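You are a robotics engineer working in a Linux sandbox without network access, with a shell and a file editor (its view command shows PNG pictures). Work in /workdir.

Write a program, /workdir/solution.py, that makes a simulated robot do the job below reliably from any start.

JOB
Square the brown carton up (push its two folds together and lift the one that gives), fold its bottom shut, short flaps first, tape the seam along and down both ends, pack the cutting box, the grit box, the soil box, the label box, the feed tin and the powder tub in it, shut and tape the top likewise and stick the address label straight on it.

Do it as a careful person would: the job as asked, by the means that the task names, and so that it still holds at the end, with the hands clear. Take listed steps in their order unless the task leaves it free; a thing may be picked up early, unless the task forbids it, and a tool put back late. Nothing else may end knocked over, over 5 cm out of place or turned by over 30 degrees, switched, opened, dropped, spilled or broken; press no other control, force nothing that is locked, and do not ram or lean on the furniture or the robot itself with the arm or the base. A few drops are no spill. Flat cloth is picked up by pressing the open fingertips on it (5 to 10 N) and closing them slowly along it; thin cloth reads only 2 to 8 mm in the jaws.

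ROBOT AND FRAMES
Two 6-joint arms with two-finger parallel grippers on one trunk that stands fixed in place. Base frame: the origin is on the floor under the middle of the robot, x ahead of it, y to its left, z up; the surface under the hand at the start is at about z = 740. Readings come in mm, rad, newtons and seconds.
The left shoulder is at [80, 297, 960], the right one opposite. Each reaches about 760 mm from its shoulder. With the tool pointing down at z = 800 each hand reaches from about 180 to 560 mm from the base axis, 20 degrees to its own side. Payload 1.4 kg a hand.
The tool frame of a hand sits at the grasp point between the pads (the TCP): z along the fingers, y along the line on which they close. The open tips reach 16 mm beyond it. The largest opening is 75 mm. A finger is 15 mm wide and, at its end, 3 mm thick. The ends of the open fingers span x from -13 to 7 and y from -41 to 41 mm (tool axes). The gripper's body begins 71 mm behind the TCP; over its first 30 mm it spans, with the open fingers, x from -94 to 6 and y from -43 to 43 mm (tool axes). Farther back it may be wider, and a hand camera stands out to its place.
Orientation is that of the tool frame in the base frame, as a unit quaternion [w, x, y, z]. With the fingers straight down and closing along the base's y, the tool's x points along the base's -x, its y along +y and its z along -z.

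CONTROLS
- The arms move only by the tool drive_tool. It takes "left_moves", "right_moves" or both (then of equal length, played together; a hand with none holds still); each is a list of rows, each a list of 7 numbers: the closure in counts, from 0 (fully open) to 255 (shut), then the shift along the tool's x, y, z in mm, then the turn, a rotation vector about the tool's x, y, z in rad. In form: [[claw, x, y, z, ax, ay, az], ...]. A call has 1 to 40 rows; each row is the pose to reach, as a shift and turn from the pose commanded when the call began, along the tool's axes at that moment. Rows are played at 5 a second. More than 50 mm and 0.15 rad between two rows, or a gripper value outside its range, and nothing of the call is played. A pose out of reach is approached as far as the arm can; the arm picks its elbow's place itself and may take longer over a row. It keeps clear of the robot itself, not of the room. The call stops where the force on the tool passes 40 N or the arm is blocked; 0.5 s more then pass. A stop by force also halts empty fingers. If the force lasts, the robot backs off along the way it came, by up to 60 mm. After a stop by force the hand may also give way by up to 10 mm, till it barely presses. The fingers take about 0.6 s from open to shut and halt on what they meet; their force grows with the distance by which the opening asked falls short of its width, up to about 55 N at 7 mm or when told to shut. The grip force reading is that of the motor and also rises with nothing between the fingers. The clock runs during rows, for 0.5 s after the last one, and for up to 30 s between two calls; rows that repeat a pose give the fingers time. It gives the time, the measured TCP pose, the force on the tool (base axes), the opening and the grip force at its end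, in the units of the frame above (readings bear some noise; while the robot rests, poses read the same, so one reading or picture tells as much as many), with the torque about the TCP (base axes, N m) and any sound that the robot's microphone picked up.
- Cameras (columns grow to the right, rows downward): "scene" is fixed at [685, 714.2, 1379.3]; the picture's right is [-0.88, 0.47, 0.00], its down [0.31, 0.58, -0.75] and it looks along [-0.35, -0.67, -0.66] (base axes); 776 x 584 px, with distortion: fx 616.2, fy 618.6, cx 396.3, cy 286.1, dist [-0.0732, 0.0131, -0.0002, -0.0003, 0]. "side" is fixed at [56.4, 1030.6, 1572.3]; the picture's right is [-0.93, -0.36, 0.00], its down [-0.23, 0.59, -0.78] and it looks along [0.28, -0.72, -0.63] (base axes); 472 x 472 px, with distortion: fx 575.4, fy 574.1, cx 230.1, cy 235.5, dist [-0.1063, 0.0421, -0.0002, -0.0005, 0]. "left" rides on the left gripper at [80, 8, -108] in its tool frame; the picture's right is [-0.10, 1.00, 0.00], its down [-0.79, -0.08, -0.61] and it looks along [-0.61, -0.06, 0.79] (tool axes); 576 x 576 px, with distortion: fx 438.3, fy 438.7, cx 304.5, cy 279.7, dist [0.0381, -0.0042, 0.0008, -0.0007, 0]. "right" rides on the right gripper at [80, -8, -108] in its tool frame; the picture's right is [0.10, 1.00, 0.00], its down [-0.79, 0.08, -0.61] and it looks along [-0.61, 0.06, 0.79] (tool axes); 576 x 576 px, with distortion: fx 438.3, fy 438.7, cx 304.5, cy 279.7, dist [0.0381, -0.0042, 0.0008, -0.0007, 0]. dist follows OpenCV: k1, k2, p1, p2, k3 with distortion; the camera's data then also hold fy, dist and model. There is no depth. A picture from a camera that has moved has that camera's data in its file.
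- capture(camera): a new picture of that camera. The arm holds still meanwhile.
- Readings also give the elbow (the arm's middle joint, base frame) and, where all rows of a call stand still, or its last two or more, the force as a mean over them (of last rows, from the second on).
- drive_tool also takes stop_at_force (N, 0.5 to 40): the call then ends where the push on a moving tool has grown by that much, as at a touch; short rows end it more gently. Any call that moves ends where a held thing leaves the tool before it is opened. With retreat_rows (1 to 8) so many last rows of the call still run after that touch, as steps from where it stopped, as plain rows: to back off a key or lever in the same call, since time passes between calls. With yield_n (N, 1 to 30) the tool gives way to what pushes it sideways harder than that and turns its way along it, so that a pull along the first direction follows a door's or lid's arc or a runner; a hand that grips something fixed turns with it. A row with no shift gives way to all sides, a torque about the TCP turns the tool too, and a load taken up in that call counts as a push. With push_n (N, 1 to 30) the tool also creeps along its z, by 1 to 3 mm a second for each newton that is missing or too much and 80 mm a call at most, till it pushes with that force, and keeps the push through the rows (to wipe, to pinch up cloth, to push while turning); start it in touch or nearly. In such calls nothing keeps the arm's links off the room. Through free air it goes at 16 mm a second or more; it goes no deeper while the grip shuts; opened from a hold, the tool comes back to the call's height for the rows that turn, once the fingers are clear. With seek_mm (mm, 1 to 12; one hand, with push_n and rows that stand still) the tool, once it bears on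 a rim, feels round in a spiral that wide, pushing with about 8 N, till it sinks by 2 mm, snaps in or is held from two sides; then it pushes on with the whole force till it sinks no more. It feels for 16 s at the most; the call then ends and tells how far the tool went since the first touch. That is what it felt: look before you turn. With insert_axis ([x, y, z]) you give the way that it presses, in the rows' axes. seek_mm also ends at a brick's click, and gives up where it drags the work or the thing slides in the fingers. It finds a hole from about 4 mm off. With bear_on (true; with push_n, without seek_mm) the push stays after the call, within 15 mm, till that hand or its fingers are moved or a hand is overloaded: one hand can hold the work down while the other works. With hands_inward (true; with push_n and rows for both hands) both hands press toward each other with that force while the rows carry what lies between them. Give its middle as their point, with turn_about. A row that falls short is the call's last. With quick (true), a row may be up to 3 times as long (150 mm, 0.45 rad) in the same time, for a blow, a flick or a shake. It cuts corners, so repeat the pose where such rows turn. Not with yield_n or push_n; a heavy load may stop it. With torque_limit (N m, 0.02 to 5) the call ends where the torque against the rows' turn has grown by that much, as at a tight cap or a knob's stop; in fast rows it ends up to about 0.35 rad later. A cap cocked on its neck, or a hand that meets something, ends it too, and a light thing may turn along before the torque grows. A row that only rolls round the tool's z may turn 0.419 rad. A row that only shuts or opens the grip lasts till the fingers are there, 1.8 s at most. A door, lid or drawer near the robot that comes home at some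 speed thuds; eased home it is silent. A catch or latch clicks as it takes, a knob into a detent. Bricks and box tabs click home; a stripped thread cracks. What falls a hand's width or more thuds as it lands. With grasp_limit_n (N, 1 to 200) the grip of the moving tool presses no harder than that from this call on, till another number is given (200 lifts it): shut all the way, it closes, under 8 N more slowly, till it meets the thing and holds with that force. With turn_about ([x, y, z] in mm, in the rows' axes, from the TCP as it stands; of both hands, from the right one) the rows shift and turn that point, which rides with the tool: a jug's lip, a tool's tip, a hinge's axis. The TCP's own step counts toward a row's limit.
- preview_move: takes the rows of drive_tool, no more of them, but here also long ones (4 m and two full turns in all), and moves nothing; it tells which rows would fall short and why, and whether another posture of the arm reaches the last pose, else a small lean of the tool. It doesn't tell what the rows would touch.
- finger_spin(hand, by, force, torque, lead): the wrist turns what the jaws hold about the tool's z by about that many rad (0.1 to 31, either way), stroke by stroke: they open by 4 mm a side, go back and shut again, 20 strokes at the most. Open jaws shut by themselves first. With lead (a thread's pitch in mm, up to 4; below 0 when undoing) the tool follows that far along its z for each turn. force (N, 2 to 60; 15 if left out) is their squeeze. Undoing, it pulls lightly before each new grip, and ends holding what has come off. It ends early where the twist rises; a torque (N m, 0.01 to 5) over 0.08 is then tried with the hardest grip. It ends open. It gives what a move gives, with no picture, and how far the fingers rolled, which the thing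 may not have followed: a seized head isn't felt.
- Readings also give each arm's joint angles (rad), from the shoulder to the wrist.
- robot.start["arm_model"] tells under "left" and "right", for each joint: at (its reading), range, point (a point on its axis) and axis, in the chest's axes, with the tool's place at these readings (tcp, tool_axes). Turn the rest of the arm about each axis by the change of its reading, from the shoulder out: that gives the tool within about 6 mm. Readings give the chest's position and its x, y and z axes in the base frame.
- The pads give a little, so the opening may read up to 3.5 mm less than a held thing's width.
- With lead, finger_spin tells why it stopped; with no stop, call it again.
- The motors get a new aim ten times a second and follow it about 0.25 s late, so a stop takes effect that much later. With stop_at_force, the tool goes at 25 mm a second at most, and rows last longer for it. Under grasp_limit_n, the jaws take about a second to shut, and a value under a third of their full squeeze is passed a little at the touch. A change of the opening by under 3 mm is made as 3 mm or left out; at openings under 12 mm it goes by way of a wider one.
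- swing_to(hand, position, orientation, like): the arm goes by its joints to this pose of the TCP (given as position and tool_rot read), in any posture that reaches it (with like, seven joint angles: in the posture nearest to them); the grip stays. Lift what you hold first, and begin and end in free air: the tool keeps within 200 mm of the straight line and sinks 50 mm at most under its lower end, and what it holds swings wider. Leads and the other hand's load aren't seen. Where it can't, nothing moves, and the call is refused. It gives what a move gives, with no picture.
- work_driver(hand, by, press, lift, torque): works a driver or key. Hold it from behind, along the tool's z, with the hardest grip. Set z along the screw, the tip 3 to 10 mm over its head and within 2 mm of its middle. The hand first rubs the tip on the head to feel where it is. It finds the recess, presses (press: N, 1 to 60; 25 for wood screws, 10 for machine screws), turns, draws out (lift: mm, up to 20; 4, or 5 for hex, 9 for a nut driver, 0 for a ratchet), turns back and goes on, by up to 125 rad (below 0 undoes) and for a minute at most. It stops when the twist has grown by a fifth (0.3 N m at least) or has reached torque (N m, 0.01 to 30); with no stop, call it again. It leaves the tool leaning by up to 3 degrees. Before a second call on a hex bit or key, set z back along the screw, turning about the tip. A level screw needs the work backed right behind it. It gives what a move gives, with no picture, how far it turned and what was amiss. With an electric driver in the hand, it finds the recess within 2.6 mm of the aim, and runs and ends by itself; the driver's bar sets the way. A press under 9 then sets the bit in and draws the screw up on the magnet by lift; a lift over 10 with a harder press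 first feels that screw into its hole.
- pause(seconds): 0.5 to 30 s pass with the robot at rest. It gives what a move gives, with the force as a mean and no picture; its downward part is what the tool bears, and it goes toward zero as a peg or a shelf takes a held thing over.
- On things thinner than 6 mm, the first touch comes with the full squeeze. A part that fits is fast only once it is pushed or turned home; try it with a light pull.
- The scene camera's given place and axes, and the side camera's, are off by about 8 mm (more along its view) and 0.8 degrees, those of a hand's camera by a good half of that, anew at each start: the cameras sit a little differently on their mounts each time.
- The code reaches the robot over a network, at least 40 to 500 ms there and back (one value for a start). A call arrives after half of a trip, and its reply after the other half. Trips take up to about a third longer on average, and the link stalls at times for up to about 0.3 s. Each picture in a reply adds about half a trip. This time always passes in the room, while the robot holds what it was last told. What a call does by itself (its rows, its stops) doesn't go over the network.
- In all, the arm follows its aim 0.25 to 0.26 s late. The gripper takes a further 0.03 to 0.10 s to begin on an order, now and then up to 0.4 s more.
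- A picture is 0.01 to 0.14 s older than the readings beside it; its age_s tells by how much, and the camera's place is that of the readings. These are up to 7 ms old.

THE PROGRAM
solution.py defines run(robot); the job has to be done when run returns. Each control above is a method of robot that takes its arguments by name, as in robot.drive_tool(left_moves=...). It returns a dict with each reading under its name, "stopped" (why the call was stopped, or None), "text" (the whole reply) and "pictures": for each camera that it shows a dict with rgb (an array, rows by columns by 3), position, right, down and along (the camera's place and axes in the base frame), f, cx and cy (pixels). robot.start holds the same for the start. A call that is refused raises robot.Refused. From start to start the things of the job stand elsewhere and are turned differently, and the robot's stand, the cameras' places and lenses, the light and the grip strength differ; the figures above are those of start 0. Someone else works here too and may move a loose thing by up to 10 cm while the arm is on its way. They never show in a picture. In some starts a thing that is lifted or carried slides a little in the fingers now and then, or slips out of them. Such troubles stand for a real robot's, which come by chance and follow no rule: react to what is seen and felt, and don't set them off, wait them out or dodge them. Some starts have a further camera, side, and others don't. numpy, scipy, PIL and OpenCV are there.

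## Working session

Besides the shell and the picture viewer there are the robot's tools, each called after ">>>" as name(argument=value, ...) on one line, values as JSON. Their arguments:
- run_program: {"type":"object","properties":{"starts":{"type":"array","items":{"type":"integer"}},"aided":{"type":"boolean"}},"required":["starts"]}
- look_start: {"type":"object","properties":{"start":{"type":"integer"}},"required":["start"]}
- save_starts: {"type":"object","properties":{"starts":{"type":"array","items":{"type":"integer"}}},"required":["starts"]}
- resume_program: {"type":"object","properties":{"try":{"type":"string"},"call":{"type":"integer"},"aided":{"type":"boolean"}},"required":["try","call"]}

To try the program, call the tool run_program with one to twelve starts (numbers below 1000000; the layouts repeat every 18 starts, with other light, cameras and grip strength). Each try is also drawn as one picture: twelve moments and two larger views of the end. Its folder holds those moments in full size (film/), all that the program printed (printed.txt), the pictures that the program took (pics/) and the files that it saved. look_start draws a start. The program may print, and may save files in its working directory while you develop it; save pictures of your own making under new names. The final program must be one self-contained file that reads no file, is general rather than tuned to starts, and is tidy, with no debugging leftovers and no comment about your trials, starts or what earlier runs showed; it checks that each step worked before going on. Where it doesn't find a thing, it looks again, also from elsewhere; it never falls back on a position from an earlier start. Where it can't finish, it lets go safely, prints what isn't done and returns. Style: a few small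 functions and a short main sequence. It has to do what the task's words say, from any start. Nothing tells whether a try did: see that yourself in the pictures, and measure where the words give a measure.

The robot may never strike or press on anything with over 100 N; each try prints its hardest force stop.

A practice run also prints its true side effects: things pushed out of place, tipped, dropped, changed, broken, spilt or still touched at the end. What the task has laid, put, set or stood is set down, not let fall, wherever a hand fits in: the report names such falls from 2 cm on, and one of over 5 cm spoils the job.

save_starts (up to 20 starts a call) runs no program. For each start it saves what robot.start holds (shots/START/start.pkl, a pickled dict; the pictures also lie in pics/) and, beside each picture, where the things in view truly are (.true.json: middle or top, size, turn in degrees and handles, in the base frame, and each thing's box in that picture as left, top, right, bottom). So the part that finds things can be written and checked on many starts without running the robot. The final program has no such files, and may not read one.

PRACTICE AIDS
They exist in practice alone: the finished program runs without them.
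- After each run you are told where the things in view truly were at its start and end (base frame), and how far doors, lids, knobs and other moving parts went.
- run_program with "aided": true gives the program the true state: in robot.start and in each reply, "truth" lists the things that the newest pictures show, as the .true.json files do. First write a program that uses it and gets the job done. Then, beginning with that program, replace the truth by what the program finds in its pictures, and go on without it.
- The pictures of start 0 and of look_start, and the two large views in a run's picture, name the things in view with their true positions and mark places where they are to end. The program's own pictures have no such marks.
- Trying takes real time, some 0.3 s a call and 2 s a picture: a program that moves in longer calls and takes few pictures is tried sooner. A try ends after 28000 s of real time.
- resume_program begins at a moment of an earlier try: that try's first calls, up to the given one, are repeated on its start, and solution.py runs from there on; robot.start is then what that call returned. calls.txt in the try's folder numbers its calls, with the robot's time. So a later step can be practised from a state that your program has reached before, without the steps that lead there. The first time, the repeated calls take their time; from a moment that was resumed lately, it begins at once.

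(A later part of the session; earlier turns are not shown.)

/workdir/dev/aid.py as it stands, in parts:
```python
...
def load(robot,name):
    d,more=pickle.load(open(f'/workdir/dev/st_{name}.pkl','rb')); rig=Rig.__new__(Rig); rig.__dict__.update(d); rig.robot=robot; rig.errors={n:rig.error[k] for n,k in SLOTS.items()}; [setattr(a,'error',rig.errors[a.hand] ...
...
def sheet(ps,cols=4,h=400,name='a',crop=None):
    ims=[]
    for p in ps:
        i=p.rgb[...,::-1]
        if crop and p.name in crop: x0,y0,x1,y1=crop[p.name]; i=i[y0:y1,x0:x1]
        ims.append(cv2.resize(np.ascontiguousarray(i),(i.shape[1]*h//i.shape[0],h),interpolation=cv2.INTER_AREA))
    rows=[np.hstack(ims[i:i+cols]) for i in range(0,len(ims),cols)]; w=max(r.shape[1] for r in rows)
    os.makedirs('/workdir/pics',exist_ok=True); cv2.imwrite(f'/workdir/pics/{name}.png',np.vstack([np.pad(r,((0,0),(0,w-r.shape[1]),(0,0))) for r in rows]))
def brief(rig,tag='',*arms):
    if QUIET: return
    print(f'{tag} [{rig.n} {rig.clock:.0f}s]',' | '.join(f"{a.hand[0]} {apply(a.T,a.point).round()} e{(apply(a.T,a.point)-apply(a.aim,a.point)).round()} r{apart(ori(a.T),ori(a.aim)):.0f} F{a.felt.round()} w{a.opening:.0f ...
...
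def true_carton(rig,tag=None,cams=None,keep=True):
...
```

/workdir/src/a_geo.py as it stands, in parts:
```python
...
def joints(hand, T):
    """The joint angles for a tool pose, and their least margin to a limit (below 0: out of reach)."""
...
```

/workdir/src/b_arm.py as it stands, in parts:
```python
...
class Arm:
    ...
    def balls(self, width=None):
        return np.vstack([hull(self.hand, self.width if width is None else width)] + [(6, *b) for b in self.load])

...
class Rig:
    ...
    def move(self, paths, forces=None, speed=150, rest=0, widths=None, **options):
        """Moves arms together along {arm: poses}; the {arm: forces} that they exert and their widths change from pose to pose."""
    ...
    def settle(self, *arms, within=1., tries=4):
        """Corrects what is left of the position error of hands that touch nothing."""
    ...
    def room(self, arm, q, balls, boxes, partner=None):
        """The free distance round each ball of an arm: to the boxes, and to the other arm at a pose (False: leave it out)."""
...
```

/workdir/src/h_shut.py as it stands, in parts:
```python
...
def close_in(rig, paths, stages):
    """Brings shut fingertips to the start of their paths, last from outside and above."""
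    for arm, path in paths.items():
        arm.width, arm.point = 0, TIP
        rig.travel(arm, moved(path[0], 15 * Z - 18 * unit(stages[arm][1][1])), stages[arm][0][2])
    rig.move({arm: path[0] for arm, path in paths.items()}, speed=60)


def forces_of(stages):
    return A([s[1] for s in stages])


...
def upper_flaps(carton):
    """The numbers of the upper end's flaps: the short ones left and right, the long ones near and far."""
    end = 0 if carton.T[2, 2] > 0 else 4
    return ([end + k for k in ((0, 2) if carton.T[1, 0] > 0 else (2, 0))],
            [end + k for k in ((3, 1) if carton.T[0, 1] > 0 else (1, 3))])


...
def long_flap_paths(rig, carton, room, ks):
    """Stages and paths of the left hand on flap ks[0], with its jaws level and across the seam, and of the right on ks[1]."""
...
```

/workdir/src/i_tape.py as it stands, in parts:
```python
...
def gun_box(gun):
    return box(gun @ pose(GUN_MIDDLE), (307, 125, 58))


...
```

```bash
cd /workdir; cat src/d_calib.py src/f_square.py
```

```text
# ---------------------------------------------------------------- cameras, and what they tell about the arms' errors

def nudge(x):
    return pose(x[..., :3], rot(x[..., 3:6]))


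class Shot:
    """A picture with the place of its camera."""

    def __init__(self, rig, name, picture):
        self.name, self.rgb, self.error = name, picture['rgb'], rig.errors[name]
        self.K = A([[picture['f'], 0, picture['cx']], [0, picture.get('fy', picture['f']), picture['cy']], [0, 0, 1]])
        self.dist = A(picture.get('dist', [0] * 5), float)
        self.seat = pose(picture['position'], np.column_stack([picture[k] for k in ('right', 'down', 'along')]))
        if name in HANDS:
            arm = getattr(rig, name)
            self.q, self.seat, self.opening = arm.bent, inv(arm.read) @ self.seat, arm.opening
        self.T = self.place(self.error)

    def place(self, error):
        if self.name not in HANDS:
            return self.seat @ nudge(error)
        return moved(links(self.name, self.q + error[..., :6])[-1], error[..., 6:9]) @ nudge(error[..., 9:]) @ self.seat

    def rays(self, pixels):
        flat = cv2.undistortPoints(A(pixels, float).reshape(-1, 1, 2), self.K, self.dist).reshape(-1, 2)
        return np.c_[flat, np.ones(len(flat))]

    def project(self, points):
        """Pixels of points; those behind the camera or far to its side come out beyond the picture."""
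        x, y, z = np.moveaxis((points - pos(self.T)) @ ori(self.T), -1, 0)
        x, y = np.clip([x / np.maximum(z, 1), y / np.maximum(z, 1)], -1.2, 1.2)
        (k1, k2, p1, p2, k3), r = self.dist, x * x + y * y
        radial = 1 + r * (k1 + r * (k2 + r * k3))
        bent = np.stack([x * radial + 2 * p1 * x * y + p2 * (r + 2 * x * x), y * radial + 2 * p2 * x * y + p1 * (r + 2 * y * y)], -1)
        return np.where(z[..., None] > 1, bent * np.diag(self.K)[:2] + self.K[:2, 2], -99)

    def on_level(self, pixels, height):
        ways = self.rays(pixels) @ ori(self.T).T
        return pos(self.T) + ways * ((height - self.T[2, 3]) / np.minimum(ways[:, 2], -1e-3))[:, None]


def find_features(shots):
    sift = cv2.SIFT_create(1500, contrastThreshold=.02)
    for s in shots:
        mask = np.full(s.rgb.shape[:2], 255, np.uint8)
        if s.name in HANDS:
            fingers = np.percentile([t.rgb.mean(2) for t in shots if t.name == s.name], 85, axis=0) < 100
            fingers[:200], fingers[480:] = False, True
            mask[ndimage.maximum_filter(fingers, 15)] = 0
        points, looks = sift.detectAndCompute(cv2.cvtColor(s.rgb, cv2.COLOR_RGB2GRAY), mask)
        s.spots, s.looks = s.rays(A([p.pt for p in points]) - .25), np.sqrt(looks / looks.sum(1, keepdims=True))


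def cross_rays(origins, ways, groups):
    """For each group of rays the point nearest to them all."""
    across = EYE - unit(ways)[:, :, None] * unit(ways)[:, None]
    left, right = np.zeros((groups.max() + 1, 3, 3)), np.zeros((groups.max() + 1, 3))
    np.add.at(left, groups, across)
    np.add.at(right, groups, times(across, origins))
    return times(inv(left + 1e-7 * EYE), right)


def look_alikes(s, t):
    gaps = np.sqrt(np.maximum(2 - 2 * s.looks @ t.looks.T, 0))
    best, two = gaps.argmin(1), np.partition(gaps, 1, axis=1)
    mine = np.flatnonzero((gaps.argmin(0)[best] == np.arange(len(best))) & (two[:, 0] < np.minimum(.8 * two[:, 1], .5)))
    return mine, best[mine]


def tracks(shots, matches, tolerance):
    """Features seen in three or more shots, as arrays of shot, feature and ray."""
    firsts, pairs = np.cumsum([0] + [len(s.spots) for s in shots]), []
    for (i, j), (a, b) in matches.items():
        if len(a) < 8:
            continue
        s, t = shots[i], shots[j]
        ways = np.vstack([s.spots[a] @ ori(s.T).T, t.spots[b] @ ori(t.T).T])
        origins, groups = np.repeat([pos(s.T), pos(t.T)], len(a), 0), np.tile(np.arange(len(a)), 2)
        points = cross_rays(origins, ways, groups)
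        good = (angle(points[groups] - origins, ways).reshape(2, -1).max(0) < tolerance)
        good &= (points[:, 2] > 600) & (points[:, 0] > 150) & (np.abs(points).max(1) < 1300)
        a, b = a[good], b[good]
        if tolerance > 1:
            agreed = cv2.findEssentialMat(s.spots[a, :2], t.spots[b, :2], EYE, cv2.RANSAC, .999, .002)[1] if len(a) > 14 else None
            if agreed is None or agreed.sum() < 15:
                continue
            a, b = a[agreed[:, 0] > 0], b[agreed[:, 0] > 0]
        pairs.append(np.c_[firsts[i] + a, firsts[j] + b])
    if not pairs:
        raise Failed('the cameras find nothing to go by')
    pairs = np.vstack(pairs)
    graph = sparse.coo_matrix((np.ones(len(pairs)), pairs.T), shape=(firsts[-1],) * 2)
    group, shot = sparse.csgraph.connected_components(graph, directed=False)[1], np.repeat(np.arange(len(shots)), np.diff(firsts))
    sizes = np.bincount(group)
    good = ((sizes >= 3) & (np.bincount(np.unique(np.c_[group, shot], axis=0)[:, 0]) == sizes))[group]
    return shot[good], np.unique(group[good], return_inverse=True)[1], np.vstack([s.spots for s in shots])[good]


ARM_DOUBT = np.r_[np.radians([1.5, 1.5, 1.5, 3, 3, 3]), [7] * 3, [3.5] * 3, [.007] * 3]
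DOUBT = np.r_[ARM_DOUBT, ARM_DOUBT, np.tile([10] * 3 + [.014] * 3, 2)]
SLOTS = {'left': slice(0, 15), 'right': slice(15, 30), 'scene': slice(30, 36), 'side': slice(36, 42)}


LEVELS = TABLE + A([0, 12, 24, 38, 40, 75])     # the table, the flat carton, the boxes' tops, the label
LEVEL_DOUBT = A([1.5, 3, 1.2, 1.2, 1.2, 1.5])


def levels_of(points):
    """For each feature the known level surface that it lies on, and how sure that is."""
    tilts = A(list(itertools.product(np.arange(-.036, .037, .004), np.arange(-.018, .019, .003), np.arange(-18, 19))))
    heights = np.c_[points[:, :2] - (450, 100), np.ones(len(points))]
    near = np.exp(-((np.arange(700, 860)[:, None] + .5 - LEVELS) / (LEVEL_DOUBT + .8)) ** 2 / 2) / (LEVEL_DOUBT + .8)
    crowd = (norm(points[:, None] - points) < 30).sum(1)
    bins = np.clip(points[:, 2] + tilts @ heights.T - 700, 0, 159).astype(int)
    best = (near.max(1)[bins] @ crowd ** -.5 * np.exp(-norm(tilts / (.09, .04, 45)) ** 2)).argmax()
    print('   level', tilts[best] * (1000, 1000, 1))  # DEV
    level = near.argmax(1)[bins[best]]
    return LEVELS[level], (near.max(1)[bins[best]] > .15) / LEVEL_DOUBT[level] ** 2 / crowd ** .5


def adjust(shots, errors, seen, scales, level=False):
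    """Bundle adjustment of the arms' and cameras' errors, with some slack for each shot."""
    shot, spot, rays = seen
    count, places = len(shots), A([s.T for s in shots])
    points = cross_rays(pos(places)[shot], times(ori(places)[shot], rays), spot)
    stiff = np.r_[DOUBT, np.concatenate([np.repeat([.8, .002] if s.name in HANDS else [.05, 1e-4], 3) for s in shots])] ** -2.
    chain = np.hstack([np.zeros((6 * count, 42)), np.eye(6 * count)])
    heights, sure = levels_of(points) if level else (0, 0)
    for scale in scales:
        slack = []
        for i, s in enumerate(shots):
            due, near = s.place(s.error), s.place(s.error + 1e-4 * np.eye(len(s.error)))
            chain[6 * i:6 * i + 6, SLOTS[s.name]] = np.c_[pos(near) - pos(due), rotvec(ori(near) @ ori(due).T)].T / 1e-4
            slack += [pos(places[i]) - pos(due), rotvec(ori(places[i]) @ ori(due).T)]
        back, arms = ori(places)[shot].swapaxes(1, 2), points[spot] - pos(places)[shot]
        local = times(back, arms)
        depth = np.maximum(local[:, 2:], 20)
        miss = 440 * (rays - local / depth)[:, :2]
        by_point = 440 / depth[..., None] * (back[:, :2] - (local / depth)[:, :2, None] * back[:, 2:])
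        by_shot = np.concatenate([-by_point, by_point @ skew(arms)], 2)
        weight = (1 / (1 + (miss ** 2).sum(1) / scale ** 2) / max(.7, scale / 3) ** 2)[:, None, None]
        shot_side, point_side = by_shot.swapaxes(1, 2) * weight, by_point.swapaxes(1, 2) * weight
        U, u, V, v = np.zeros((count, 6, 6)), np.zeros((count, 6)), np.zeros((len(points), 3, 3)), np.zeros(points.shape)
        for total, index, part in ((U, shot, shot_side @ by_shot), (u, shot, times(shot_side, miss)),
                                   (V, spot, point_side @ by_point), (v, spot, times(point_side, miss))):
            np.add.at(total, index, part)
        V[:, 2, 2] += sure
        v[:, 2] += sure * (heights - points[:, 2])
        V, W = inv(V + 1e-4 * EYE), np.zeros((count, len(points), 6, 3))
        W[shot, spot] = shot_side @ by_point
        WV, W = (M.swapaxes(1, 2).reshape(6 * count, -1) for M in (W @ V, W))
        step = np.linalg.solve(chain.T @ (sparse.block_diag(U).toarray() - WV @ W.T) @ chain + np.diag(stiff),
                               chain.T @ (u.ravel() - WV @ v.ravel()) - stiff * np.concatenate([errors, *slack]))
        errors += step[:42]
        shifts = (chain @ step).reshape(-1, 6)
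        points += times(V, v - (W.T @ shifts.ravel()).reshape(-1, 3))
        places = pose(pos(places) + shifts[:, :3], rot(shifts[:, 3:]) @ ori(places))
    for s, T in zip(shots, places):
        s.T = T
    sound = norm(miss) < 1
    print('   adjust', len(points), np.median(norm(miss)).round(2), np.bincount(shot[sound], minlength=count))  # DEV
    return points[(np.bincount(spot[sound], minlength=len(points)) >= 3) & (V[:, 2, 2] < 2)]  # DEV


def calibrate(rig, shots):
    find_features(shots)
    matches = {(i, j): look_alikes(shots[i], shots[j]) for i, j in itertools.combinations(range(len(shots)), 2)}
    adjust(shots, rig.error, tracks(shots, matches, 5), (30, 15, 8, 4, 2, 1, 1))
    seen = tracks(shots, matches, .2)
    adjust(shots, rig.error, seen, (4, 2, 1, .7))
    return adjust(shots, rig.error, seen, (4, 2, 1, .7, .7), level=True)


SURVEY = {'left': ((6, 23, 97, 75, -13, -91), (22, 34, 98, 74, -58, -88), (24, -2, 149, 24, -59, -93),
                   (-17, -24, 123, 72, 18, -103), (-56, 16, 105, 31, 1, -69), (-39, 48, 53, 75, 20, 36),
                   (-15, 16, 92, 70, -17, 80), (29, -18, 114, 69, -12, 79), (-23, -21, 156, -3, 28, 92),
                   (-41, 6, 137, 14, 57, 106), (-63, -3, 133, 56, 57, 101), (-52, 31, 103, 64, 53, 66)),
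          'right': ((52, -22, 134, 38, -3, 85), (0, -9, 147, 3, 34, 82), (-29, 14, 134, 39, 68, 83),
                    (-22, 26, 86, 73, 1, 79), (33, 14, 118, 65, -50, -74), (64, 3, 134, 14, -46, -72),
                    (59, 15, 122, -5, -25, -106), (47, 43, 78, 65, -62, -56), (41, 28, 68, 66, 15, -91),
                    (49, 41, 44, 75, -16, -51), (21, 32, 88, 60, 47, 36), (43, 27, 78, 64, -20, 86))}


def park(rig, arm, boxes):
    rig.travel(arm, links(arm.hand, np.radians([12 * arm.side, -35, 112, 70, 0, 0]))[-1], boxes, speed=260)


def survey(rig):
    """Pictures of the table from all cameras, with the hands in many postures well above it."""
    unknown, shots = [box(pose((450, 0, 790)), (900, 1600, 140)), box(pose((780, 0, 900)), (400, 1600, 400))], []
    park(rig, rig.left, unknown)
    for arm in (rig.right, rig.left):
        for q in np.radians(SURVEY[arm.hand]):
            rig.travel(arm, links(arm.hand, q)[-1], unknown, speed=260, rest=1)
            shots.append(rig.shoot(arm.hand))
        park(rig, arm, unknown)
    return shots + [rig.shoot(name) for name in rig.fixed]

# ---------------------------------------------------------------- squaring up

TIP_CORNERS = A([(x, y, 16) for x in (-8, 6) for y in (-3, 3)], float)


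def lying(fold, across, corner):
    """The carton on its long wall with its left fold at `fold`, opened to `corner`."""
    R = axes(np.cross(across, Z), across)
    return Carton(pose(fold + R @ (LENGTH / 2 * X + WIDTH / 2 * A([cos(corner), sin(corner), 0])), R), corner)


def folds(carton):
    """The left and the right fold of a lying carton."""
    half = LENGTH / 2 * X + WIDTH / 2 * A([cos(carton.corner), sin(carton.corner), 0])
    return apply(carton.T, -half), apply(carton.T, half)


def leading_edge(R, way):
    """The point of the shut fingertips that is foremost along a way."""
    ahead = TIP_CORNERS @ times(R.swapaxes(-1, -2), way)[..., None]
    weights = np.exp(2 * (ahead - ahead.max(-2, keepdims=True)))
    return (weights * TIP_CORNERS).sum(-2) / weights.sum(-2)


def fingertip_path(rig, arm, stages, stiffness=1., partner=None, turns=ORIENTATIONS, width=0, point=TIP):
    """Poses for the fingertips through stages of (place, force, boxes, cost of each orientation)."""
    costs = []
    for i, (place, force, boxes, liking) in enumerate(stages):
        liking = liking + np.zeros(len(turns))
        cost, fair = liking + 100., liking < 25
        cost[fair] = liking[fair] + rig.strain(arm, placed(place, turns[fair], point), boxes, force, width,
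                                               False if partner is None else partner[i], point)
        costs.append(cost)
    turns, rig.worst = smoothest(turns, costs, stiffness)
    return placed(A([s[0] for s in stages]), turns, point)


def pointing(direction, slack):
    return (angle(ORIENTATIONS[:, :, 2], direction) / slack) ** 2


def poking(way, height):
    """How ill each orientation suits a poke at a height, with the fingertips on the table."""
    edge = times(ORIENTATIONS, leading_edge(ORIENTATIONS, way))
    rise = edge[:, 2] - (ORIENTATIONS[:, 2] @ TIP_CORNERS.T).min(-1)
    behind = times(ORIENTATIONS, leading_edge(ORIENTATIONS, way)) @ way - (ORIENTATIONS @ A([(-17, -6, 0), (-17, 6, 0), (6, -6, 0), (6, 6, 0)]).T).transpose(0, 2, 1).dot(way).max(-1)
    return ((rise - height) / .7) ** 2 + np.maximum(0, 4 - behind) ** 2


def level_jaws(closing, leans):
    """Orientations that point down, close along the given level directions and lean round them."""
    closing = np.reshape(closing, (-1, 1, 3))
    z = times(rot(np.radians(leans)[:, None] * closing), -Z)
    return np.concatenate([axes(z, np.cross(way * closing, z)).reshape(-1, 3, 3) for way in (1, -1)])


def crowding(frames, points, room, need):
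    """How badly points that ride on each of the frames lack free room round them."""
    low = apply(frames[:, None], A(points, float)) * (1, 1, 0) + (TABLE + 20) * Z
    return (np.maximum(0, need - clearance(low, room, table=False).min(1)) / 5) ** 2


def elbow_room(flat, room):
    """A place near the flat carton's own that is handy for the arms and leaves room at its folds."""
    steps = A(list(itertools.product(range(-120, 71, 10), range(-140, 91, 10), range(-8, 29, 4))), float)
    frames = pose(pos(flat.T) + steps * (1, 1, 0), turn(Z, steps[:, 2]) @ ori(flat.T))
    x, y, yaw = frames[:, 0, 3], frames[:, 1, 3], heading(-frames[:, :3, 2])
    cost = norm(steps / (60, 60, 15)) + (np.maximum(0, np.abs(x - 400) - 25) / 45) ** 2 + (np.maximum(0, np.abs(y + 150) - 30) / 25) ** 2
    cost += (np.maximum(0, np.abs(yaw + 3) - 5) / 6) ** 2
    outline = [(a, 0, b) for a in np.linspace(-205, 205, 21) for b in np.linspace(-137, 137, 13) if abs(a) == 205 or abs(b) == 137]
    best = np.argsort(cost)[:2500]
    cost, frames = cost[best], frames[best]
    cost += crowding(frames, outline, room, 16) + crowding(between(flat.T, frames, np.full(len(best), .5)), outline, room, 4)
    cost += crowding(frames, [(a, 0, b) for a in (-225, 225) for b in (-30, 0, 30)], room, 28)
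    return flat.but(T=frames[cost.argmin()])


def drag(rig, flat, goal, room):
    """Slides the flat carton with two spread fingertips on its middle."""
    arm, boxes = rig.right, room + flat.panels()
    frames = between(flat.T, goal.T, (0, .5, 1))
    turns = level_jaws(times(turn(Z, np.arange(-60, 61, 20)), flat.T[:3, 0] * (1, 1, 0)), np.arange(-30, 31, 10))
    paths = frames[:, None] @ inv(flat.T) @ placed(pos(flat.T) * (1, 1, 0) + (TABLE + 13) * Z, turns, TIP)
    costs = sum(rig.strain(arm, T, room, -10 * Z, 70, point=TIP) for T in paths) + (angle(turns[:, :, 2], -Z) / 30) ** 2
    path = paths[:, costs.argmin()]
    arm.width, arm.point = 70, TIP
    rig.travel(arm, moved(path[0], 25 * Z), boxes)
    pull = 4 * unit(pos(goal.T) - pos(flat.T)) - 10 * Z
    rig.move({arm: path[[0, 0, 1, 2, 2]]}, {arm: [0 * Z, -10 * Z, pull, pull, 0 * Z]}, speed=50)
    rig.move({arm: moved(path[2], 40 * Z)})


JAWS, LEAN = 56., 26.


def pocket(carton):
    """The right hand's pose at the right fold: one pad behind it and, once it has risen, the other fingertip on the upper wall."""
    across, corner = carton.T[:3, 0], carton.corner
    drop = np.interp(corner, (12, 34), (9, JAWS * sin(LEAN)))
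    back = np.tan(np.radians(min(LEAN, 90 - corner)))
    tip = folds(carton)[1] + (CARD - drop) * Z + (CARD * sin(corner) - drop * back) * across
    return placed(tip, axes(-sin(LEAN) * across - cos(LEAN) * Z, np.cross(across, Z)), (-1, -JAWS / 2, 16))


def touch_table(rig, arms, paths):
    """Lowers the fingertips from just over the table until they bear on it; tells how far below their aims that was."""
    rig.settle(*arms, within=1.5, tries=2)
    rig.move(paths, {arm: -3 * Z for arm in arms}, speed=25, rest=2)
    return [arm.aim[2, 3] - arm.T[2, 3] for arm in arms]


def on_table(T, width):
    """The pose lowered or raised until the fingertips just touch the table."""
    corners = TIP_CORNERS + np.sign(TIP_CORNERS) * Y * width / 2
    return moved(T, (TABLE - apply(T, corners)[:, 2].min()) * Z)


def opening_plan(rig, flat, room):
    """The carton's stages from flat to past square, and each hand's poses and forces."""
    left, right = rig.arms
    start, across = folds(flat)[0], unit(flat.T[:3, 0] * [1, 1, 0])
    corners = (2, 12, 34, 46, 58, 72, 88, 100)
    stages = [lying(start + (5 * (c > 40) - 5 + WIDTH * max(0, cos(34) - cos(min(c, 72)))) * across, across, c) for c in corners]
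    near, far = np.moveaxis(A([folds(c) for c in stages]), 1, 0)
    push = A([27, 27, 12, 8, 6, 5, 4, 3])[:, None] * unit(near - far)
    push -= A([0, 0, 1, 3, 3, 4, 5, 7])[:, None] * A([cos(c) * across + sin(c) * Z for c in corners])
    resist = -(push @ across)[:, None] * across - A([7, 7, 2, 0, 0, 0, 0, 0])[:, None] * Z
    near += A([0, 0, 0, 8, 13, 16, 18, 18])[:, None] * Z + A([0, 0, 0, 3, 2, 0, -4, -8])[:, None] * across
    likes = [poking(across, 3.5)] * 3 + [pointing(across - Z, 30)] * 5
    held = fingertip_path(rig, left, [(p, f, room + c.panels(), k) for p, f, c, k in zip(near, resist, stages, likes)], 3)
    left.width, left.point = 0, leading_edge(ori(held[0]), across)
    held = placed(near, ori(held), left.point)
    held[:3] = [on_table(T, 0) for T in held[:3]]
    lifted = A([pocket(c) for c in stages])
    right.width, right.point = JAWS, TIP
    lifted[0] = on_table(lifted[0], right.width)
    print('  open', round(rig.worst, 1), dirs(held[[0, -1]]), right.angles(lifted)[2].min().round(2))  # DEV
    return stages, {left: held, right: lifted}, {left: resist, right: push}


def at_stage(table, index):
    return {arm: rows[index] for arm, rows in table.items()}


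def open_up(rig, flat, room):
    """Pushes the folds together and lifts the right one until the carton is past square. Gives None if it stays flat."""
    left, right = rig.arms
    stages, paths, forces = opening_plan(rig, flat, room)
    across, first = unit(flat.T[:3, 0] * [1, 1, 0]), at_stage(paths, 0)
    downs = {left: moved(first[left], -3 * across), right: moved(first[right], 14 * across)}
    for arm, T in downs.items():
        rig.travel(arm, moved(T, 30 * Z), room + flat.panels())
    rig.move({arm: moved(T, 9 * Z) for arm, T in downs.items()}, speed=60)
    sunk = touch_table(rig, rig.arms, {arm: moved(T, -2 * Z) for arm, T in downs.items()})
    paths = {arm: moved(paths[arm], (-2 - depth) * Z) for arm, depth in zip(rig.arms, sunk)}
    paths[right][0, 2, 3] += 1.5
    rig.move({right: moved(paths[right][0], 13 * across)}, {right: 0 * Z}, speed=20)
    rig.settle(right, tries=2)
    rig.move(at_stage(paths, 0), {left: 2 * across - 3 * Z, right: -2 * across}, speed=25)
    rig.move(at_stage(paths, 0), at_stage(forces, 0)); brief(rig, 'squeeze')  # DEV

    def span():
        return norm(apply(left.T, left.point) - apply(right.T, (0, -JAWS / 2, 10)))

    shut = span()
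    if shut > LENGTH + WIDTH - 20:
        rig.move(at_stage(paths, [1, 1, 2]), at_stage(forces, [1, 1, 2]), speed=30, rest=1); true_carton(rig, f'lift {span() - shut:.1f}', ['scene'])  # DEV
    if not shut - 70 < span() < shut - 6:
        if shut > LENGTH + WIDTH - 20 and span() > shut - 6:
            rig.move(at_stage(paths, [0, 0]), {arm: [f[2], 0 * Z] for arm, f in forces.items()}, speed=40)
        rig.move({arm: moved(T, 50 * Z) for arm, T in downs.items()}, {arm: 0 * Z for arm in rig.arms}, speed=60)
        return None
    rig.move(at_stage(paths, slice(3, None)), at_stage(forces, slice(3, None)), speed=50); true_carton(rig, 'up', ['scene'])  # DEV
    rig.move({left: moved(left.aim, 40 * Z - 50 * across), right: right.aim}, {left: 0 * Z, right: -10 * Z - across}, speed=70)
    rig.travel(left, moved(left.aim, 130 * Z - 110 * across - 40 * X), room + stages[-1].panels())
    return stages[-1]


def set_creases(rig, carton, room, seconds):
    """With the right fold between the fingers, leans the carton well past square, holds it there and lets it spring back."""
    arm = rig.right
    start, across = folds(carton)[0], unit(carton.T[:3, 0] * [1, 1, 0])
    stages = [lying(start, across, c) for c in np.r_[np.linspace(carton.corner, 135, 4), np.linspace(135, 91, 4)[1:]]]
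    forces = -A([9, 8, 6, 4, 3, 2, 0])[:, None] * Z
    path = A([pocket(c) for c in stages])
    if not arm.force.any():
        arm.width, arm.point = JAWS, TIP
        rig.travel(arm, moved(path[0], 20 * (across + Z)), room + carton.panels())
        rig.move({arm: path[0]}, speed=40)
    rig.move({arm: path[:4]}, {arm: forces[:4]}, speed=60)
    rig.wait(seconds); true_carton(rig, 'bent', ['scene']); brief(rig, 'bent', arm)  # DEV
    rig.move({arm: path[4:]}, {arm: forces[4:]}, speed=60)
    rig.move({arm: moved(path[-1], A([12 * Z + 8 * across, 45 * (Z + across)]))})
    return stages[-1].but(corner=90.)
```

```bash
cd /workdir; cat src/g_turn.py dev/aid.py dev/lib.py dev/tape.py dev/plan18.py solution.py; ls; ls tries 2>/dev/null | tail -5
```

```text
# ---------------------------------------------------------------- turning the carton between both hands

def wall_hold(rig, arm, stages, room, squeeze):
    """The best ways for a hand to bear on its end wall through the stages: with spread tips that steer, and with shut ones."""
    k = 0 if stages[0].T[1, 0] * arm.side > 0 else 2
    walls = A([c.wall(k) @ pose(CARD / 2 * X) for c in stages])
    boxes = [room + [box(c.T, (LENGTH + 7, WIDTH + 7, HEIGHT + 2 * FLAP))] for c in stages]
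    forces = -squeeze * walls[:, :3, 0]
    leans, spins = np.arange(-40, 41, 10), np.arange(0, 360, 15)
    local = turn(X, spins)[:, None] @ axes(-X, Z) @ turn(Y, leans)
    costs = A([rig.strain(arm, placed(pos(w), (ori(w) @ local).reshape(-1, 3, 3), TIP), b, f, 70, False, TIP).reshape(len(spins), -1)
               for w, b, f in zip(walls, boxes, forces)]) + (leans / 40) ** 2 + 3 * sin(spins)[:, None] ** 2
    spin = (costs.min(2).max(0) + costs.min(2).mean(0)).argmin()
    turns, worst = smoothest(local[spin], costs[:, spin], 30)
    spread = Record(path=placed(pos(walls), ori(walls) @ turns, TIP), cost=worst, width=70, forces=forces)
    print('   spread', arm.hand, round(worst, 1), spins[spin], [int(angle(R[:, 2], -X)) for R in turns])  # DEV
    if worst < 4:
        return [spread]
    path = fingertip_path(rig, arm, [(pos(w), f, b, pointing(f, 35)) for w, b, f in zip(walls, boxes, forces)], 3)
    print('   shut', round(rig.worst, 1), dirs(path[[0, -1]]))  # DEV
    return [spread, Record(path=path, cost=4 + rig.worst, width=0, forces=forces)]


def work_spot(room):
    """A level frame, y along the seam, where the carton stands free and the hands reach it well."""
    spots = A(list(itertools.product(range(340, 461, 10), range(-190, -9, 10), (96, 100, 104, 108))), float)
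    frames = pose(spots * (1, 1, 0), turn(Z, spots[:, 2] - 90))
    outline = [(a, b, 0) for a in np.linspace(-90, 90, 9) for b in np.linspace(-125, 125, 11) if abs(a) == 90 or abs(b) == 125]
    cost = norm((spots - (405, -100, 105)) / (35, 60, 7)) ** 2 + crowding(frames, outline, room, 45) / 3
    return frames[(cost + crowding(frames, [(0, -160, 0), (0, 160, 0)], room, 45) / 3).argmin()]


def somersault(carton, place, degrees):
    """Stages from a carton on the table to one turned head over heels that stands at a place (a level frame, y along the seam)."""
    stages = [carton]
    level = pose(pos(carton.T), axes(Z, np.cross(carton.T[:3, 0] * np.sign(carton.T[1, 0]), Z)))
    own = ori(level).T @ ori(carton.T)
    parts = np.linspace(0, 1, int(abs(degrees) / 22) + 1)
    for part, lift in [(p, 28) for p in parts] + [(1, -1)]:
        frame = between(level, place, part)
        now = carton.but(T=pose(pos(frame) * (1, 1, 0), ori(frame) @ turn(Y, part * degrees) @ own))
        lowest = min(b.T[2, 3] - np.abs(b.T[2, :3]) @ b.half for b in now.panels())
        stages.append(now.but(T=moved(now.T, (TABLE + lift - lowest) * Z)))
    return stages


def carry(rig, stages, room, squeeze):
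    """Squeezes the carton between both hands and takes it through the stages."""
    pairs = [p for p in itertools.product(*[wall_hold(rig, arm, stages, room, squeeze) for arm in rig.arms]) if p[0].width or p[1].width]
    holds = dict(zip(rig.arms, min(pairs, key=lambda p: p[0].cost + p[1].cost)))
    for arm, hold in holds.items():
        arm.width, arm.point = hold.width, TIP
        rig.travel(arm, moved(hold.path[0], -22 * unit(hold.forces[0])), room + stages[0].panels())
    rig.move({a: moved(h.path[0], -6 * unit(h.forces[0])) for a, h in holds.items()}, speed=50)
    rig.settle(*rig.arms, within=1.5, tries=2)
    rig.move({a: h.path[[0, 0]] for a, h in holds.items()}, {a: [0 * Z, h.forces[0]] for a, h in holds.items()}, speed=30, rest=2)
    brief(rig, 'squeezed')  # DEV
    for i in range(1, len(stages) - 1):
        rig.move({a: h.path[i] for a, h in holds.items()}, {a: h.forces[i] for a, h in holds.items()}, speed=70); c = true_carton(rig, None, keep=i % 2)  # DEV
        print('     ', [min((apply(inv(c.wall(k)), apply(a.T, TIP)).round().tolist() for k in (0, 2)), key=norm) for a in rig.arms], round(c.corner), round(c.T[2, 3]), round(apart(ori(c.T), ori(stages[i].T))))  # DEV
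    rig.move({a: h.path[[-1, -1]] for a, h in holds.items()}, {a: [h.forces[-1], 0 * Z] for a, h in holds.items()}, speed=30)
    rig.move({a: moved(a.aim, -30 * unit(h.forces[-1])) for a, h in holds.items()}, speed=60)


def stand_up(rig, carton, place, room):
    """Pinches the upper flap at its left edge, with the right hand as a stop across from it, and stands the tube on end."""
    left, right = rig.arms
    stages = somersault(carton, place, 90)
    k = 1 if carton.T[2, 1] > 0 else 3
    F = carton.flap(k)
    side = np.sign(F[1, 1])
    choices = A(list(itertools.product((50, 58, 66), range(-20, 21, 10), (0, 6, 12))), float)
    tilts = np.r_[1, np.linspace(1, 0, len(stages) - 2), 0]
    paths = A([c.flap(k) @ pose(side * (LENGTH / 2 - 11) * Y + choices[:, :1] * Z, turn(X, side * choices[:, 1])
                                @ turn(Z, -side * tilt * choices[:, 2]) @ axes(-side * Y, -Z)) for c, tilt in zip(stages, tilts)])
    costs = A([rig.strain(left, T, room, width=26, partner=False, point=np.zeros(3)) for T in (*paths, paths[0] @ pose(-35 * Z))])
    best = (costs.max(0) + norm((choices - (66, 0, 0)) / (16, 20, 9)) ** 2).argmin()
    path, way = paths[:, best], -side * F[:3, 1]
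    print('  pinch', costs[:, best].round(1), choices[best])  # DEV
    edge = apply(F, (-10, -side * (LENGTH / 2 + 2), 55))
    stop = fingertip_path(rig, right, [(edge, 0 * Z, room + carton.panels(), pointing(-Z, 20))])[0]
    print('  stop', rig.worst, dirs([stop]))  # DEV
    left.width, left.point, right.width, right.point = 26, np.zeros(3), 0, TIP
    rig.travel(right, moved(stop, 18 * way), room + carton.panels())
    rig.travel(left, moved(path[0], -45 * way), room + carton.panels())
    rig.move({left: moved(path[0], -38 * way), right: moved(stop, 4 * way)}, speed=40)
    rig.settle(left, right, within=1.5, tries=2); brief(rig, 'before'); true_carton(rig, 'before')  # DEV
    rig.move({left: path[0], right: stop}, {left: 5 * way, right: -5 * way}, speed=35); brief(rig, 'in'); true_carton(rig, 'in')  # DEV
    rig.grip(left, 0); brief(rig, 'pinched')  # DEV
    rig.move({left: path[0], right: moved(stop, 50 * way + 20 * Z)}, {left: 0 * Z, right: 0 * Z})
    park(rig, right, room + carton.panels())
    left.weight, left.centre = 1.3, apply(inv(path[0]), pos(carton.T))
    for i in range(1, len(stages) - 1):
        rig.move({left: path[i]}, speed=100); c = true_carton(rig, None, keep=i % 2)  # DEV
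        print('     ', apply(inv(c.flap(k)), pos(left.T)).round(), round(apart(ori(c.flap(k)), ori(stages[i].flap(k)))), round(c.corner), round(c.T[2, 3]), round(apart(ori(c.T), ori(stages[i].T))))  # DEV
    left.weight = 0
    rig.move({left: path[-1]}, speed=40, rest=2); brief(rig, 'down')  # DEV
    rig.grip(left, 26)
    rig.move({left: moved(path[-1], -45 * path[-1][:3, 2])}, speed=60)
    return stages[-1]
# practice helpers
QUIET=False
Arm.weight,Arm.centre=0.,TIP
_call=Rig.call
def call(s,name,**k):
    s.n=getattr(s,'n',0)+1; r=_call(s,name,**k); s.last=r
    for t in r.get('truth',[]) if r.get('pictures') else []: s.__dict__.setdefault('truth',{})[t['name'].replace('brown carton ','')]=dict(t,n=s.n)
    if name=='drive_tool':
        extra=[l for l in r['text'].split('\n') if not l.startswith(('left_','right_','chest','clock','stops so far','left joints','right joints'))]
        if extra: print('  >',s.n,str(extra)[:130],[(a.felt.round().tolist(),np.degrees(joints(a.hand,a.read)[0]).round().tolist()) for a in s.arms if a.hand+' hand' in str(extra)])
    return r
Rig.call=call
def save(rig,name,**more):
    d={k:v for k,v in vars(rig).items() if k not in('robot','last','shots')}; pickle.dump((d,more),open(f'/workdir/dev/st_{name}.pkl','wb')); print('saved',name,'call',rig.n)
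def load(robot,name):
    d,more=pickle.load(open(f'/workdir/dev/st_{name}.pkl','rb')); rig=Rig.__new__(Rig); rig.__dict__.update(d); rig.robot=robot; rig.errors={n:rig.error[k] for n,k in SLOTS.items()}; [setattr(a,'error',rig.errors[a.hand]) for a in rig.arms]; rig.take(robot.start); return rig,Record(**more)
def begin(robot,key=None):
    if key: robot.start['pictures']={'scene':{'position':[0]},'side':0}
    rig=Rig(robot); rig.truth={t['name'].replace('brown carton ',''):dict(t,n=0) for t in robot.start.get('truth',[])}
    c=key or rig.truth['brown carton']['centre']; rig.error[:]=np.load(f'/workdir/dev/cal_{int(c[0])}_{int(c[1])}.npy'); rig.error[30:]=0
    rig.key=int(round(robot.start['pictures']['scene']['position'][0]*10))
    from_shots=pickle.load(open(f'/workdir/dev/tr_{int(c[0])}_{int(c[1])}.pkl','rb'))
    for k,v in from_shots.items(): rig.truth.setdefault(k,dict(v,n=0))
    for a in rig.arms: a.aim=a.T
    return rig
def truth_of(s):
    import json; t={}
    for f in glob.glob(f'/workdir/shots/{s}/pics/*.true.json'): t.update({x['name'].replace('brown carton ',''):x for x in json.load(open(f))['things']})
    return t
def snap(rig,c):
    p=rig.shoot(c); rig.__dict__.setdefault('shots',[]).append(p); return p
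def sheet(ps,cols=4,h=400,name='a',crop=None):
    ims=[]
    for p in ps:
        i=p.rgb[...,::-1]
        if crop and p.name in crop: x0,y0,x1,y1=crop[p.name]; i=i[y0:y1,x0:x1]
        ims.append(cv2.resize(np.ascontiguousarray(i),(i.shape[1]*h//i.shape[0],h),interpolation=cv2.INTER_AREA))
    rows=[np.hstack(ims[i:i+cols]) for i in range(0,len(ims),cols)]; w=max(r.shape[1] for r in rows)
    os.makedirs('/workdir/pics',exist_ok=True); cv2.imwrite(f'/workdir/pics/{name}.png',np.vstack([np.pad(r,((0,0),(0,w-r.shape[1]),(0,0))) for r in rows]))
def brief(rig,tag='',*arms):
    if QUIET: return
    print(f'{tag} [{rig.n} {rig.clock:.0f}s]',' | '.join(f"{a.hand[0]} {apply(a.T,a.point).round()} e{(apply(a.T,a.point)-apply(a.aim,a.point)).round()} r{apart(ori(a.T),ori(a.aim)):.0f} F{a.felt.round()} w{a.opening:.0f}" for a in arms or rig.arms))
def truth_carton(t,like=None):
    """z toward the bottom end, x along A->D"""
    th=[v['now'] if k!='back wall' else 180-v['now'] for k,v in t.items() if k.endswith('wall')]
    th=np.mean(th) if th else like.corner if like else 2
    c=Carton(pose(),th); P=[];Q=[]
    for k,n in enumerate(('right','back','left','front')):
        key=n+' wall' if n!='front' else 'brown carton'
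        if key in t: P.append(pos(c.wall(k))); Q.append(t[key]['centre'])
        for j,e in ((k,'bottom'),(k+4,'top')):
            if f'{n} {e} flap' in t:
                v=t[f'{n} {e} flap']; c.flaps[j]=v['now']; P+=[pos(c.flap(j)),apply(c.flap(j),43*Z)]; Q+=[v['pivot'],v['centre']]
    P,Q=A(P),A(Q); R=Rotation.align_vectors(Q-Q.mean(0),P-P.mean(0))[0].as_matrix(); c.T=pose(Q.mean(0)-R@P.mean(0),R); return c
def true_carton(rig,tag=None,cams=None,keep=True):
    n=rig.n; cams=rig.fixed if cams is None else cams
    for c in cams: snap(rig,c)
    if not keep: del rig.shots[-len(cams):]
    t={k:v for k,v in rig.truth.items() if v['n']>n or not cams}; c=truth_carton(t)
    for j in range(8):
        k=('right','back','left','front')[j%4]+(' bottom flap',' top flap')[j//4]
        if k not in t and k in rig.truth: c.flaps[j]=rig.truth[k]['now']
    if tag is not None: print(f'{tag} [{rig.n} {rig.clock:.0f}s] at',pos(c.T).round(),'x',(100*c.T[:3,0]).round(),'z',(100*c.T[:3,2]).round(),f'corner {c.corner:.0f}',c.flaps.round())
    return c
def true_boxes(rig,skip=()):
    out=[]
    for k,t in rig.truth.items():
        if k in skip or 'size' not in t or 'centre' not in t or k=='brown carton': continue
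        R=turn(Z,float(t['yaw']))
        if k=='label feeder': continue
        if k=='address label': out.append(box(pose(A(t['centre'])-38*Z+R@[0,20,0],R),(106,156,76)))
        elif k=='leaflet': out.append(box(pose(t['centre'],R@turn(X,-28.)),(420,6,300)))
        else: out.append(box(pose(t['centre'],R),t['size']))
    return out

def begin_survey(robot):
    rig=Rig(robot); rig.truth={t['name'].replace('brown carton ',''):dict(t,n=0) for t in robot.start.get('truth',[])}
    rig.key=int(round(robot.start['pictures']['scene']['position'][0]*10)); shots=survey(rig); c=rig.truth['brown carton']['centre']
    rig.layout=[i for i in range(18) if norm(A(truth_of(i).get('brown carton',{'centre':0})['centre'])-c)<2]; print('key',rig.key,'layout',rig.layout)
    pickle.dump((shots,rig.truth,rig.error),open(f'/workdir/dev/sv_{rig.key}.pkl','wb')); calibrate(rig,shots)
    np.save(f'/workdir/dev/cal_{int(c[0])}_{int(c[1])}.npy',rig.error); pickle.dump(rig.truth,open(f'/workdir/dev/tr_{int(c[0])}_{int(c[1])}.pkl','wb'))
    for a in rig.arms: a.aim=a.T
    return rig
def dirs(p): return [(int(heading(T[:3,2])),int(angle(T[:3,2],-Z)),int(heading(T[:3,0]))) for T in p]
def dummy(name):
    d,more=pickle.load(open(f'/workdir/dev/st_{name}.pkl','rb')); rig=Rig.__new__(Rig); rig.__dict__.update(d); rig.errors={n:rig.error[k] for n,k in SLOTS.items()}; [setattr(a,'error',rig.errors[a.hand]) for a in rig.arms]; return rig,Record(**more)

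def true_gun(rig):
    t=rig.truth['green tape gun']; R=turn(Z,float(t['yaw'])); return pose(A(t['centre'])+R@[141.5,-50.5,0],R)

def true_flat(rig):
    t=rig.truth['brown carton']; across=turn(Z,float(t['yaw']))@X
    return lying(A(t['centre'])*[1,1,0]+(TABLE+CARD)*Z-120*across,across,2.)
import glob,pickle,time,os
for f in sorted(glob.glob('/workdir/src/[a-y]_*.py')): exec(compile(open(f).read(),f,'exec'))
np.set_printoptions(precision=1,suppress=True,linewidth=170)
exec(compile(open('/workdir/dev/aid.py').read(),'aid.py','exec'))
"""Records every call; on a resumed try, replays the recorded calls so that the program gets back to that moment."""
import pickle,glob,os,time,cv2,numpy as np
def pack(r):
    if not isinstance(r,dict) or not r.get('pictures'): return r
    return {**r,'pictures':{k:{**p,'rgb':cv2.imencode('.png',p['rgb'],[cv2.IMWRITE_PNG_COMPRESSION,1])[1]} for k,p in r['pictures'].items()}}
def unpack(r):
    if not isinstance(r,dict) or not r.get('pictures'): return r
    return {**r,'pictures':{k:{**p,'rgb':cv2.imdecode(p['rgb'],1)} for k,p in r['pictures'].items()}}
def read(path):
    out=[]
    with open(path,'rb') as f:
        while True:
            try: out.append(pickle.load(f))
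            except Exception: return out
def mark(r): return repr([r.get(k) for k in('clock','left_position','right_position')]) if isinstance(r,dict) else ''
def same(a,b):
    if a.keys()!=b.keys(): return False
    for k in a:
        if k.endswith('moves'):
            if np.shape(a[k])!=np.shape(b[k]) or np.abs(np.array(a[k])-b[k]).max()>.5: return False
    return True
class End(BaseException): pass
class Taped:
    def __init__(s,robot,replay=True,old=None,name=None):
        s.robot=robot; s.Refused=getattr(robot,'Refused',KeyError); s.old=old or []; s.i=0; s.live=not old
        if robot is not None and robot.start.get('clock',0)>0 and replay:
            m=mark(robot.start)
            for f in sorted(glob.glob('/workdir/dev/tapes/*.idx'),key=os.path.getmtime)[::-1]:
                L=open(f).read().split('\n')
                if m in L: s.old=read(f[:-4]+'.pkl')[:L.index(m)+1]; s.live=False; break
            else: raise RuntimeError('no tape')
        s.start=unpack(s.old[0][2]) if s.old else robot.start
        if robot is not None:
            s.name=time.strftime('%H%M%S')+f"_{int(round(s.start['pictures']['scene']['position'][0]*10)) if 'scene' in s.start.get('pictures',{}) else 0}"
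            s.f=open(f'/workdir/dev/tapes/{s.name}.pkl','wb'); s.g=open(f'/workdir/dev/tapes/{s.name}.idx','w'); print('tape',s.name,'replays',max(0,len(s.old)-1))
            for e in s.old or [('start',{},pack(robot.start))]: s.put(e)
    def put(s,e): pickle.dump(e,s.f); s.f.flush(); s.g.write(mark(e[2])+'\n'); s.g.flush()
    def __getattr__(s,name):
        def call(**k):
            s.i+=1
            if s.i<len(s.old):
                n,a,r=s.old[s.i]
                if n!=name: raise RuntimeError(f'replay differs at {s.i}: {n} was, {name} now')
                if not same(a,k): print('!! replay differs at',s.i,flush=True)
                if isinstance(r,str): raise s.Refused(r)
                s.live=s.i==len(s.old)-1; return unpack(r)
            if s.robot is None: raise End
            try: r=getattr(s.robot,name)(**k)
            except s.Refused as e: s.put((name,k,str(e))); raise
            s.put((name,k,pack(r))); return r
        return call
from lib import *
def layout(i):
    rig=Record(truth=truth_of(i)); return rig,true_boxes(rig)
def true_flat(rig):
    t=rig.truth['brown carton']; across=turn(Z,float(t['yaw']))@X
    return lying(A(t['centre'])*[1,1,0]+(TABLE+CARD)*Z-120*across,across,2.)
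def draw(boxes,extra=(),text=''):
    im=np.full((230,330,3),255,np.uint8); px=lambda p:np.int32(np.c_[165-p[:,1]/4,228-p[:,0]/4])
    for x in range(200,900,100): cv2.line(im,(0,228-x//4),(330,228-x//4),(225,)*3)
    for y in range(-600,601,100): cv2.line(im,(165-y//4,0),(165-y//4,230),(225,)*3 if y else (160,)*3)
    for bs,col in [(boxes,(0,0,0)),([PLATFORM],(150,150,150))]+list(extra):
        for b in bs:
            P=apply(b.T,A(list(itertools.product((-1,1),repeat=3)))*b.half); cv2.polylines(im,[cv2.convexHull(px(P))],True,col)
    cv2.putText(im,text,(2,12),0,.4,(0,0,200)); return im
def show(ims,cols=4):
    ims=ims+[ims[0]*0]*(-len(ims)%cols); cv2.imwrite('/workdir/pics/a.png',np.vstack([np.hstack(ims[i:i+cols]) for i in range(0,len(ims),cols)]))
if __name__=='__main__':
    ims=[]
    for i in range(18):
        rig,room=layout(i)
        f=true_flat(rig); ims.append(draw(room,[([box(f.T,(410,10,273))],(0,90,200))],f'{i} {pos(f.T)[:2].round()}'))
    show(ims)
import sys; sys.path.insert(0,'/workdir/dev')
def run(robot):
    import contextlib, traceback, os, tape
    with open(f'/workdir/dev/log_{os.getpid()}.txt','a',buffering=1) as f, contextlib.redirect_stdout(f):
        try:
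            import exp
            taped=tape.Taped(robot,getattr(exp,'REPLAY',True))
            class Out:
                def write(s,t):
                    if taped.live or '!!' in t: f.write(t)
                def flush(s): pass
            with contextlib.redirect_stdout(Out()): exp.run(taped)
        except Exception: traceback.print_exc(file=f)
dev
pics
runs
shots
solution.py
src
start0
tab.py
```

```bash
cd /workdir; cat > dev/exp.py <<'E'
from lib import *
REPLAY=False
def run(robot):
    rig,m=load(robot,'pre'); c=m.c; room=m.room+[gun_box(m.gun)]; carton=c
    left, right = rig.arms
    c=true_carton(rig,'start')
    ks = upper_flaps(c)[1]
    _, stages, paths = min((long_flap_paths(rig, c, room, order) for order in (ks, ks[::-1])), key=lambda o: o[0])
    close_in(rig, paths, stages); brief(rig, 'at flaps'); rig.settle(left,right,within=2,tries=2); brief(rig, 'at flaps'); true_carton(rig,'at')
    for i in range(1,5):
        rig.move({a:p[i] for a,p in paths.items()}, {arm: forces_of(stages[arm])[i] for arm in rig.arms}, speed=60); brief(rig, f'long{i}'); true_carton(rig, 'long')
        q=joints('left',left.T)[0]; print('   room',rig.room(left,q,left.balls(),[],right.T).min().round())
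    sheet(rig.shots[2:],4,330,crop={'scene':(250,100,600,400),'side':(130,60,430,330)})
E
rm -f dev/log*
```

```text
(no output)
```

>>> resume_program(try="061_start0", call=95, aided=true)

```text
start 0: the program ran to its end; ended at 165 s after 21 calls; force stops 0; side effects: pk carton back bottom is still touched; pk carton front bottom is still touched; picture: runs/062_start0/film.png
truly, at the start (base frame, mm): brown carton middle [429.0, 21.0, 742.0], turned -90.0 degrees; cutting box middle [272.0, 385.0, 760.0], turned 95.0 degrees; brown carton inside top [384.0, 21.0, 828.0], turned -90.0 degrees; grit box middle [316.0, 240.0, 759.0], turned 174.0 degrees; soil box middle [412.0, 363.0, 760.0], turned -18.0 degrees; label box middle [443.0, 209.0, 752.0], turned 26.0 degrees; feed tin middle [526.0, 367.0, 759.0], turned 14.0 degrees; powder tub middle [561.0, 184.0, 760.0], turned 93.0 degrees; address label middle [611.0, -191.0, 815.0], turned -98.0 degrees; brown carton front bottom flap middle [335.0, 22.0, 742.0], turned to 0.0 degrees (shut 90.0, open 0.0); brown carton left bottom flap middle [339.0, 57.0, 749.0], turned to 0.0 degrees (shut 90.0, open 0.0); brown carton back bottom flap middle [334.0, -148.0, 752.0], turned to 0.0 degrees (shut 90.0, open 0.0); brown carton left wall middle [429.0, 56.0, 749.0], turned to 2.0 degrees (shut 90.0, open 0.0); brown carton back wall middle [428.0, -149.0, 752.0], turned to 178.0 degrees (shut 90.0, open 0.0); brown carton left top flap middle [519.0, 56.0, 749.0], turned to 0.0 degrees (shut 90.0, open 0.0); brown carton front top flap middle [523.0, 21.0, 742.0], turned to 0.0 degrees (shut 90.0, open 0.0)
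truly, at the end (base frame, mm): brown carton middle [303.0, -147.0, 876.0], turned -77.0 degrees; cutting box middle [272.0, 385.0, 760.0], turned 95.0 degrees; brown carton inside top [387.0, -127.0, 921.0], turned -77.0 degrees; grit box middle [316.0, 240.0, 759.0], turned 174.0 degrees; soil box middle [412.0, 363.0, 760.0], turned -18.0 degrees; label box middle [443.0, 209.0, 752.0], turned 26.0 degrees; feed tin middle [526.0, 367.0, 759.0], turned 14.0 degrees; powder tub middle [561.0, 184.0, 760.0], turned 93.0 degrees; address label middle [611.0, -191.0, 815.0], turned -98.0 degrees; brown carton front bottom flap middle [345.0, -137.0, 927.0], turned to 90.4 degrees (shut 90.0, open 0.0); brown carton back bottom flap middle [448.0, -106.0, 964.0], turned to 32.0 degrees (shut 90.0, open 0.0); brown carton right bottom flap middle [403.0, -201.0, 917.0], turned to 98.0 degrees (shut 90.0, open 0.0); brown carton left bottom flap middle [370.0, -46.0, 920.0], turned to 93.9 degrees (shut 90.0, open 0.0); brown carton back wall middle [470.0, -100.0, 876.0], turned to 87.8 degrees (shut 90.0, open 0.0); brown carton right wall middle [415.0, -242.0, 876.0], turned to 92.2 degrees (shut 90.0, open 0.0); brown carton left wall middle [358.0, -5.0, 876.0], turned to 92.2 degrees (shut 90.0, open 0.0)
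truly, parts that move: brown carton front bottom flap turns from 90 (shut) to 0 (open) degrees: 0 at the start, -1.4 to 90.4 on the way, 90.4 at the end; brown carton left bottom flap turns from 90 (shut) to 0 (open) degrees: 0 at the start, 0 to 99.6 on the way, 93.9 at the end; brown carton back bottom flap turns from 90 (shut) to 0 (open) degrees: 0 at the start, -1.5 to 32 on the way, 32 at the end; brown carton left wall turns from 90 (shut) to 0 (open) degrees: 2 at the start, 2 to 92.2 on the way, 92.2 at the end; brown carton back wall turns from 90 (shut) to 0 (open) degrees: 178 at the start, 87.8 to 178 on the way, 87.8 at the end; brown carton left top flap turns from 90 (shut) to 0 (open) degrees: 0 at the start, 0 to 0 on the way, 0 at the end; brown carton front top flap turns from 90 (shut) to 0 (open) degrees: 0 at the start, 0 to 0 on the way, 0 at the end; brown carton right bottom flap turns from 90 (shut) to 0 (open) degrees: 100.2 at the start, 98 to 100.2 on the way, 98 at the end
```

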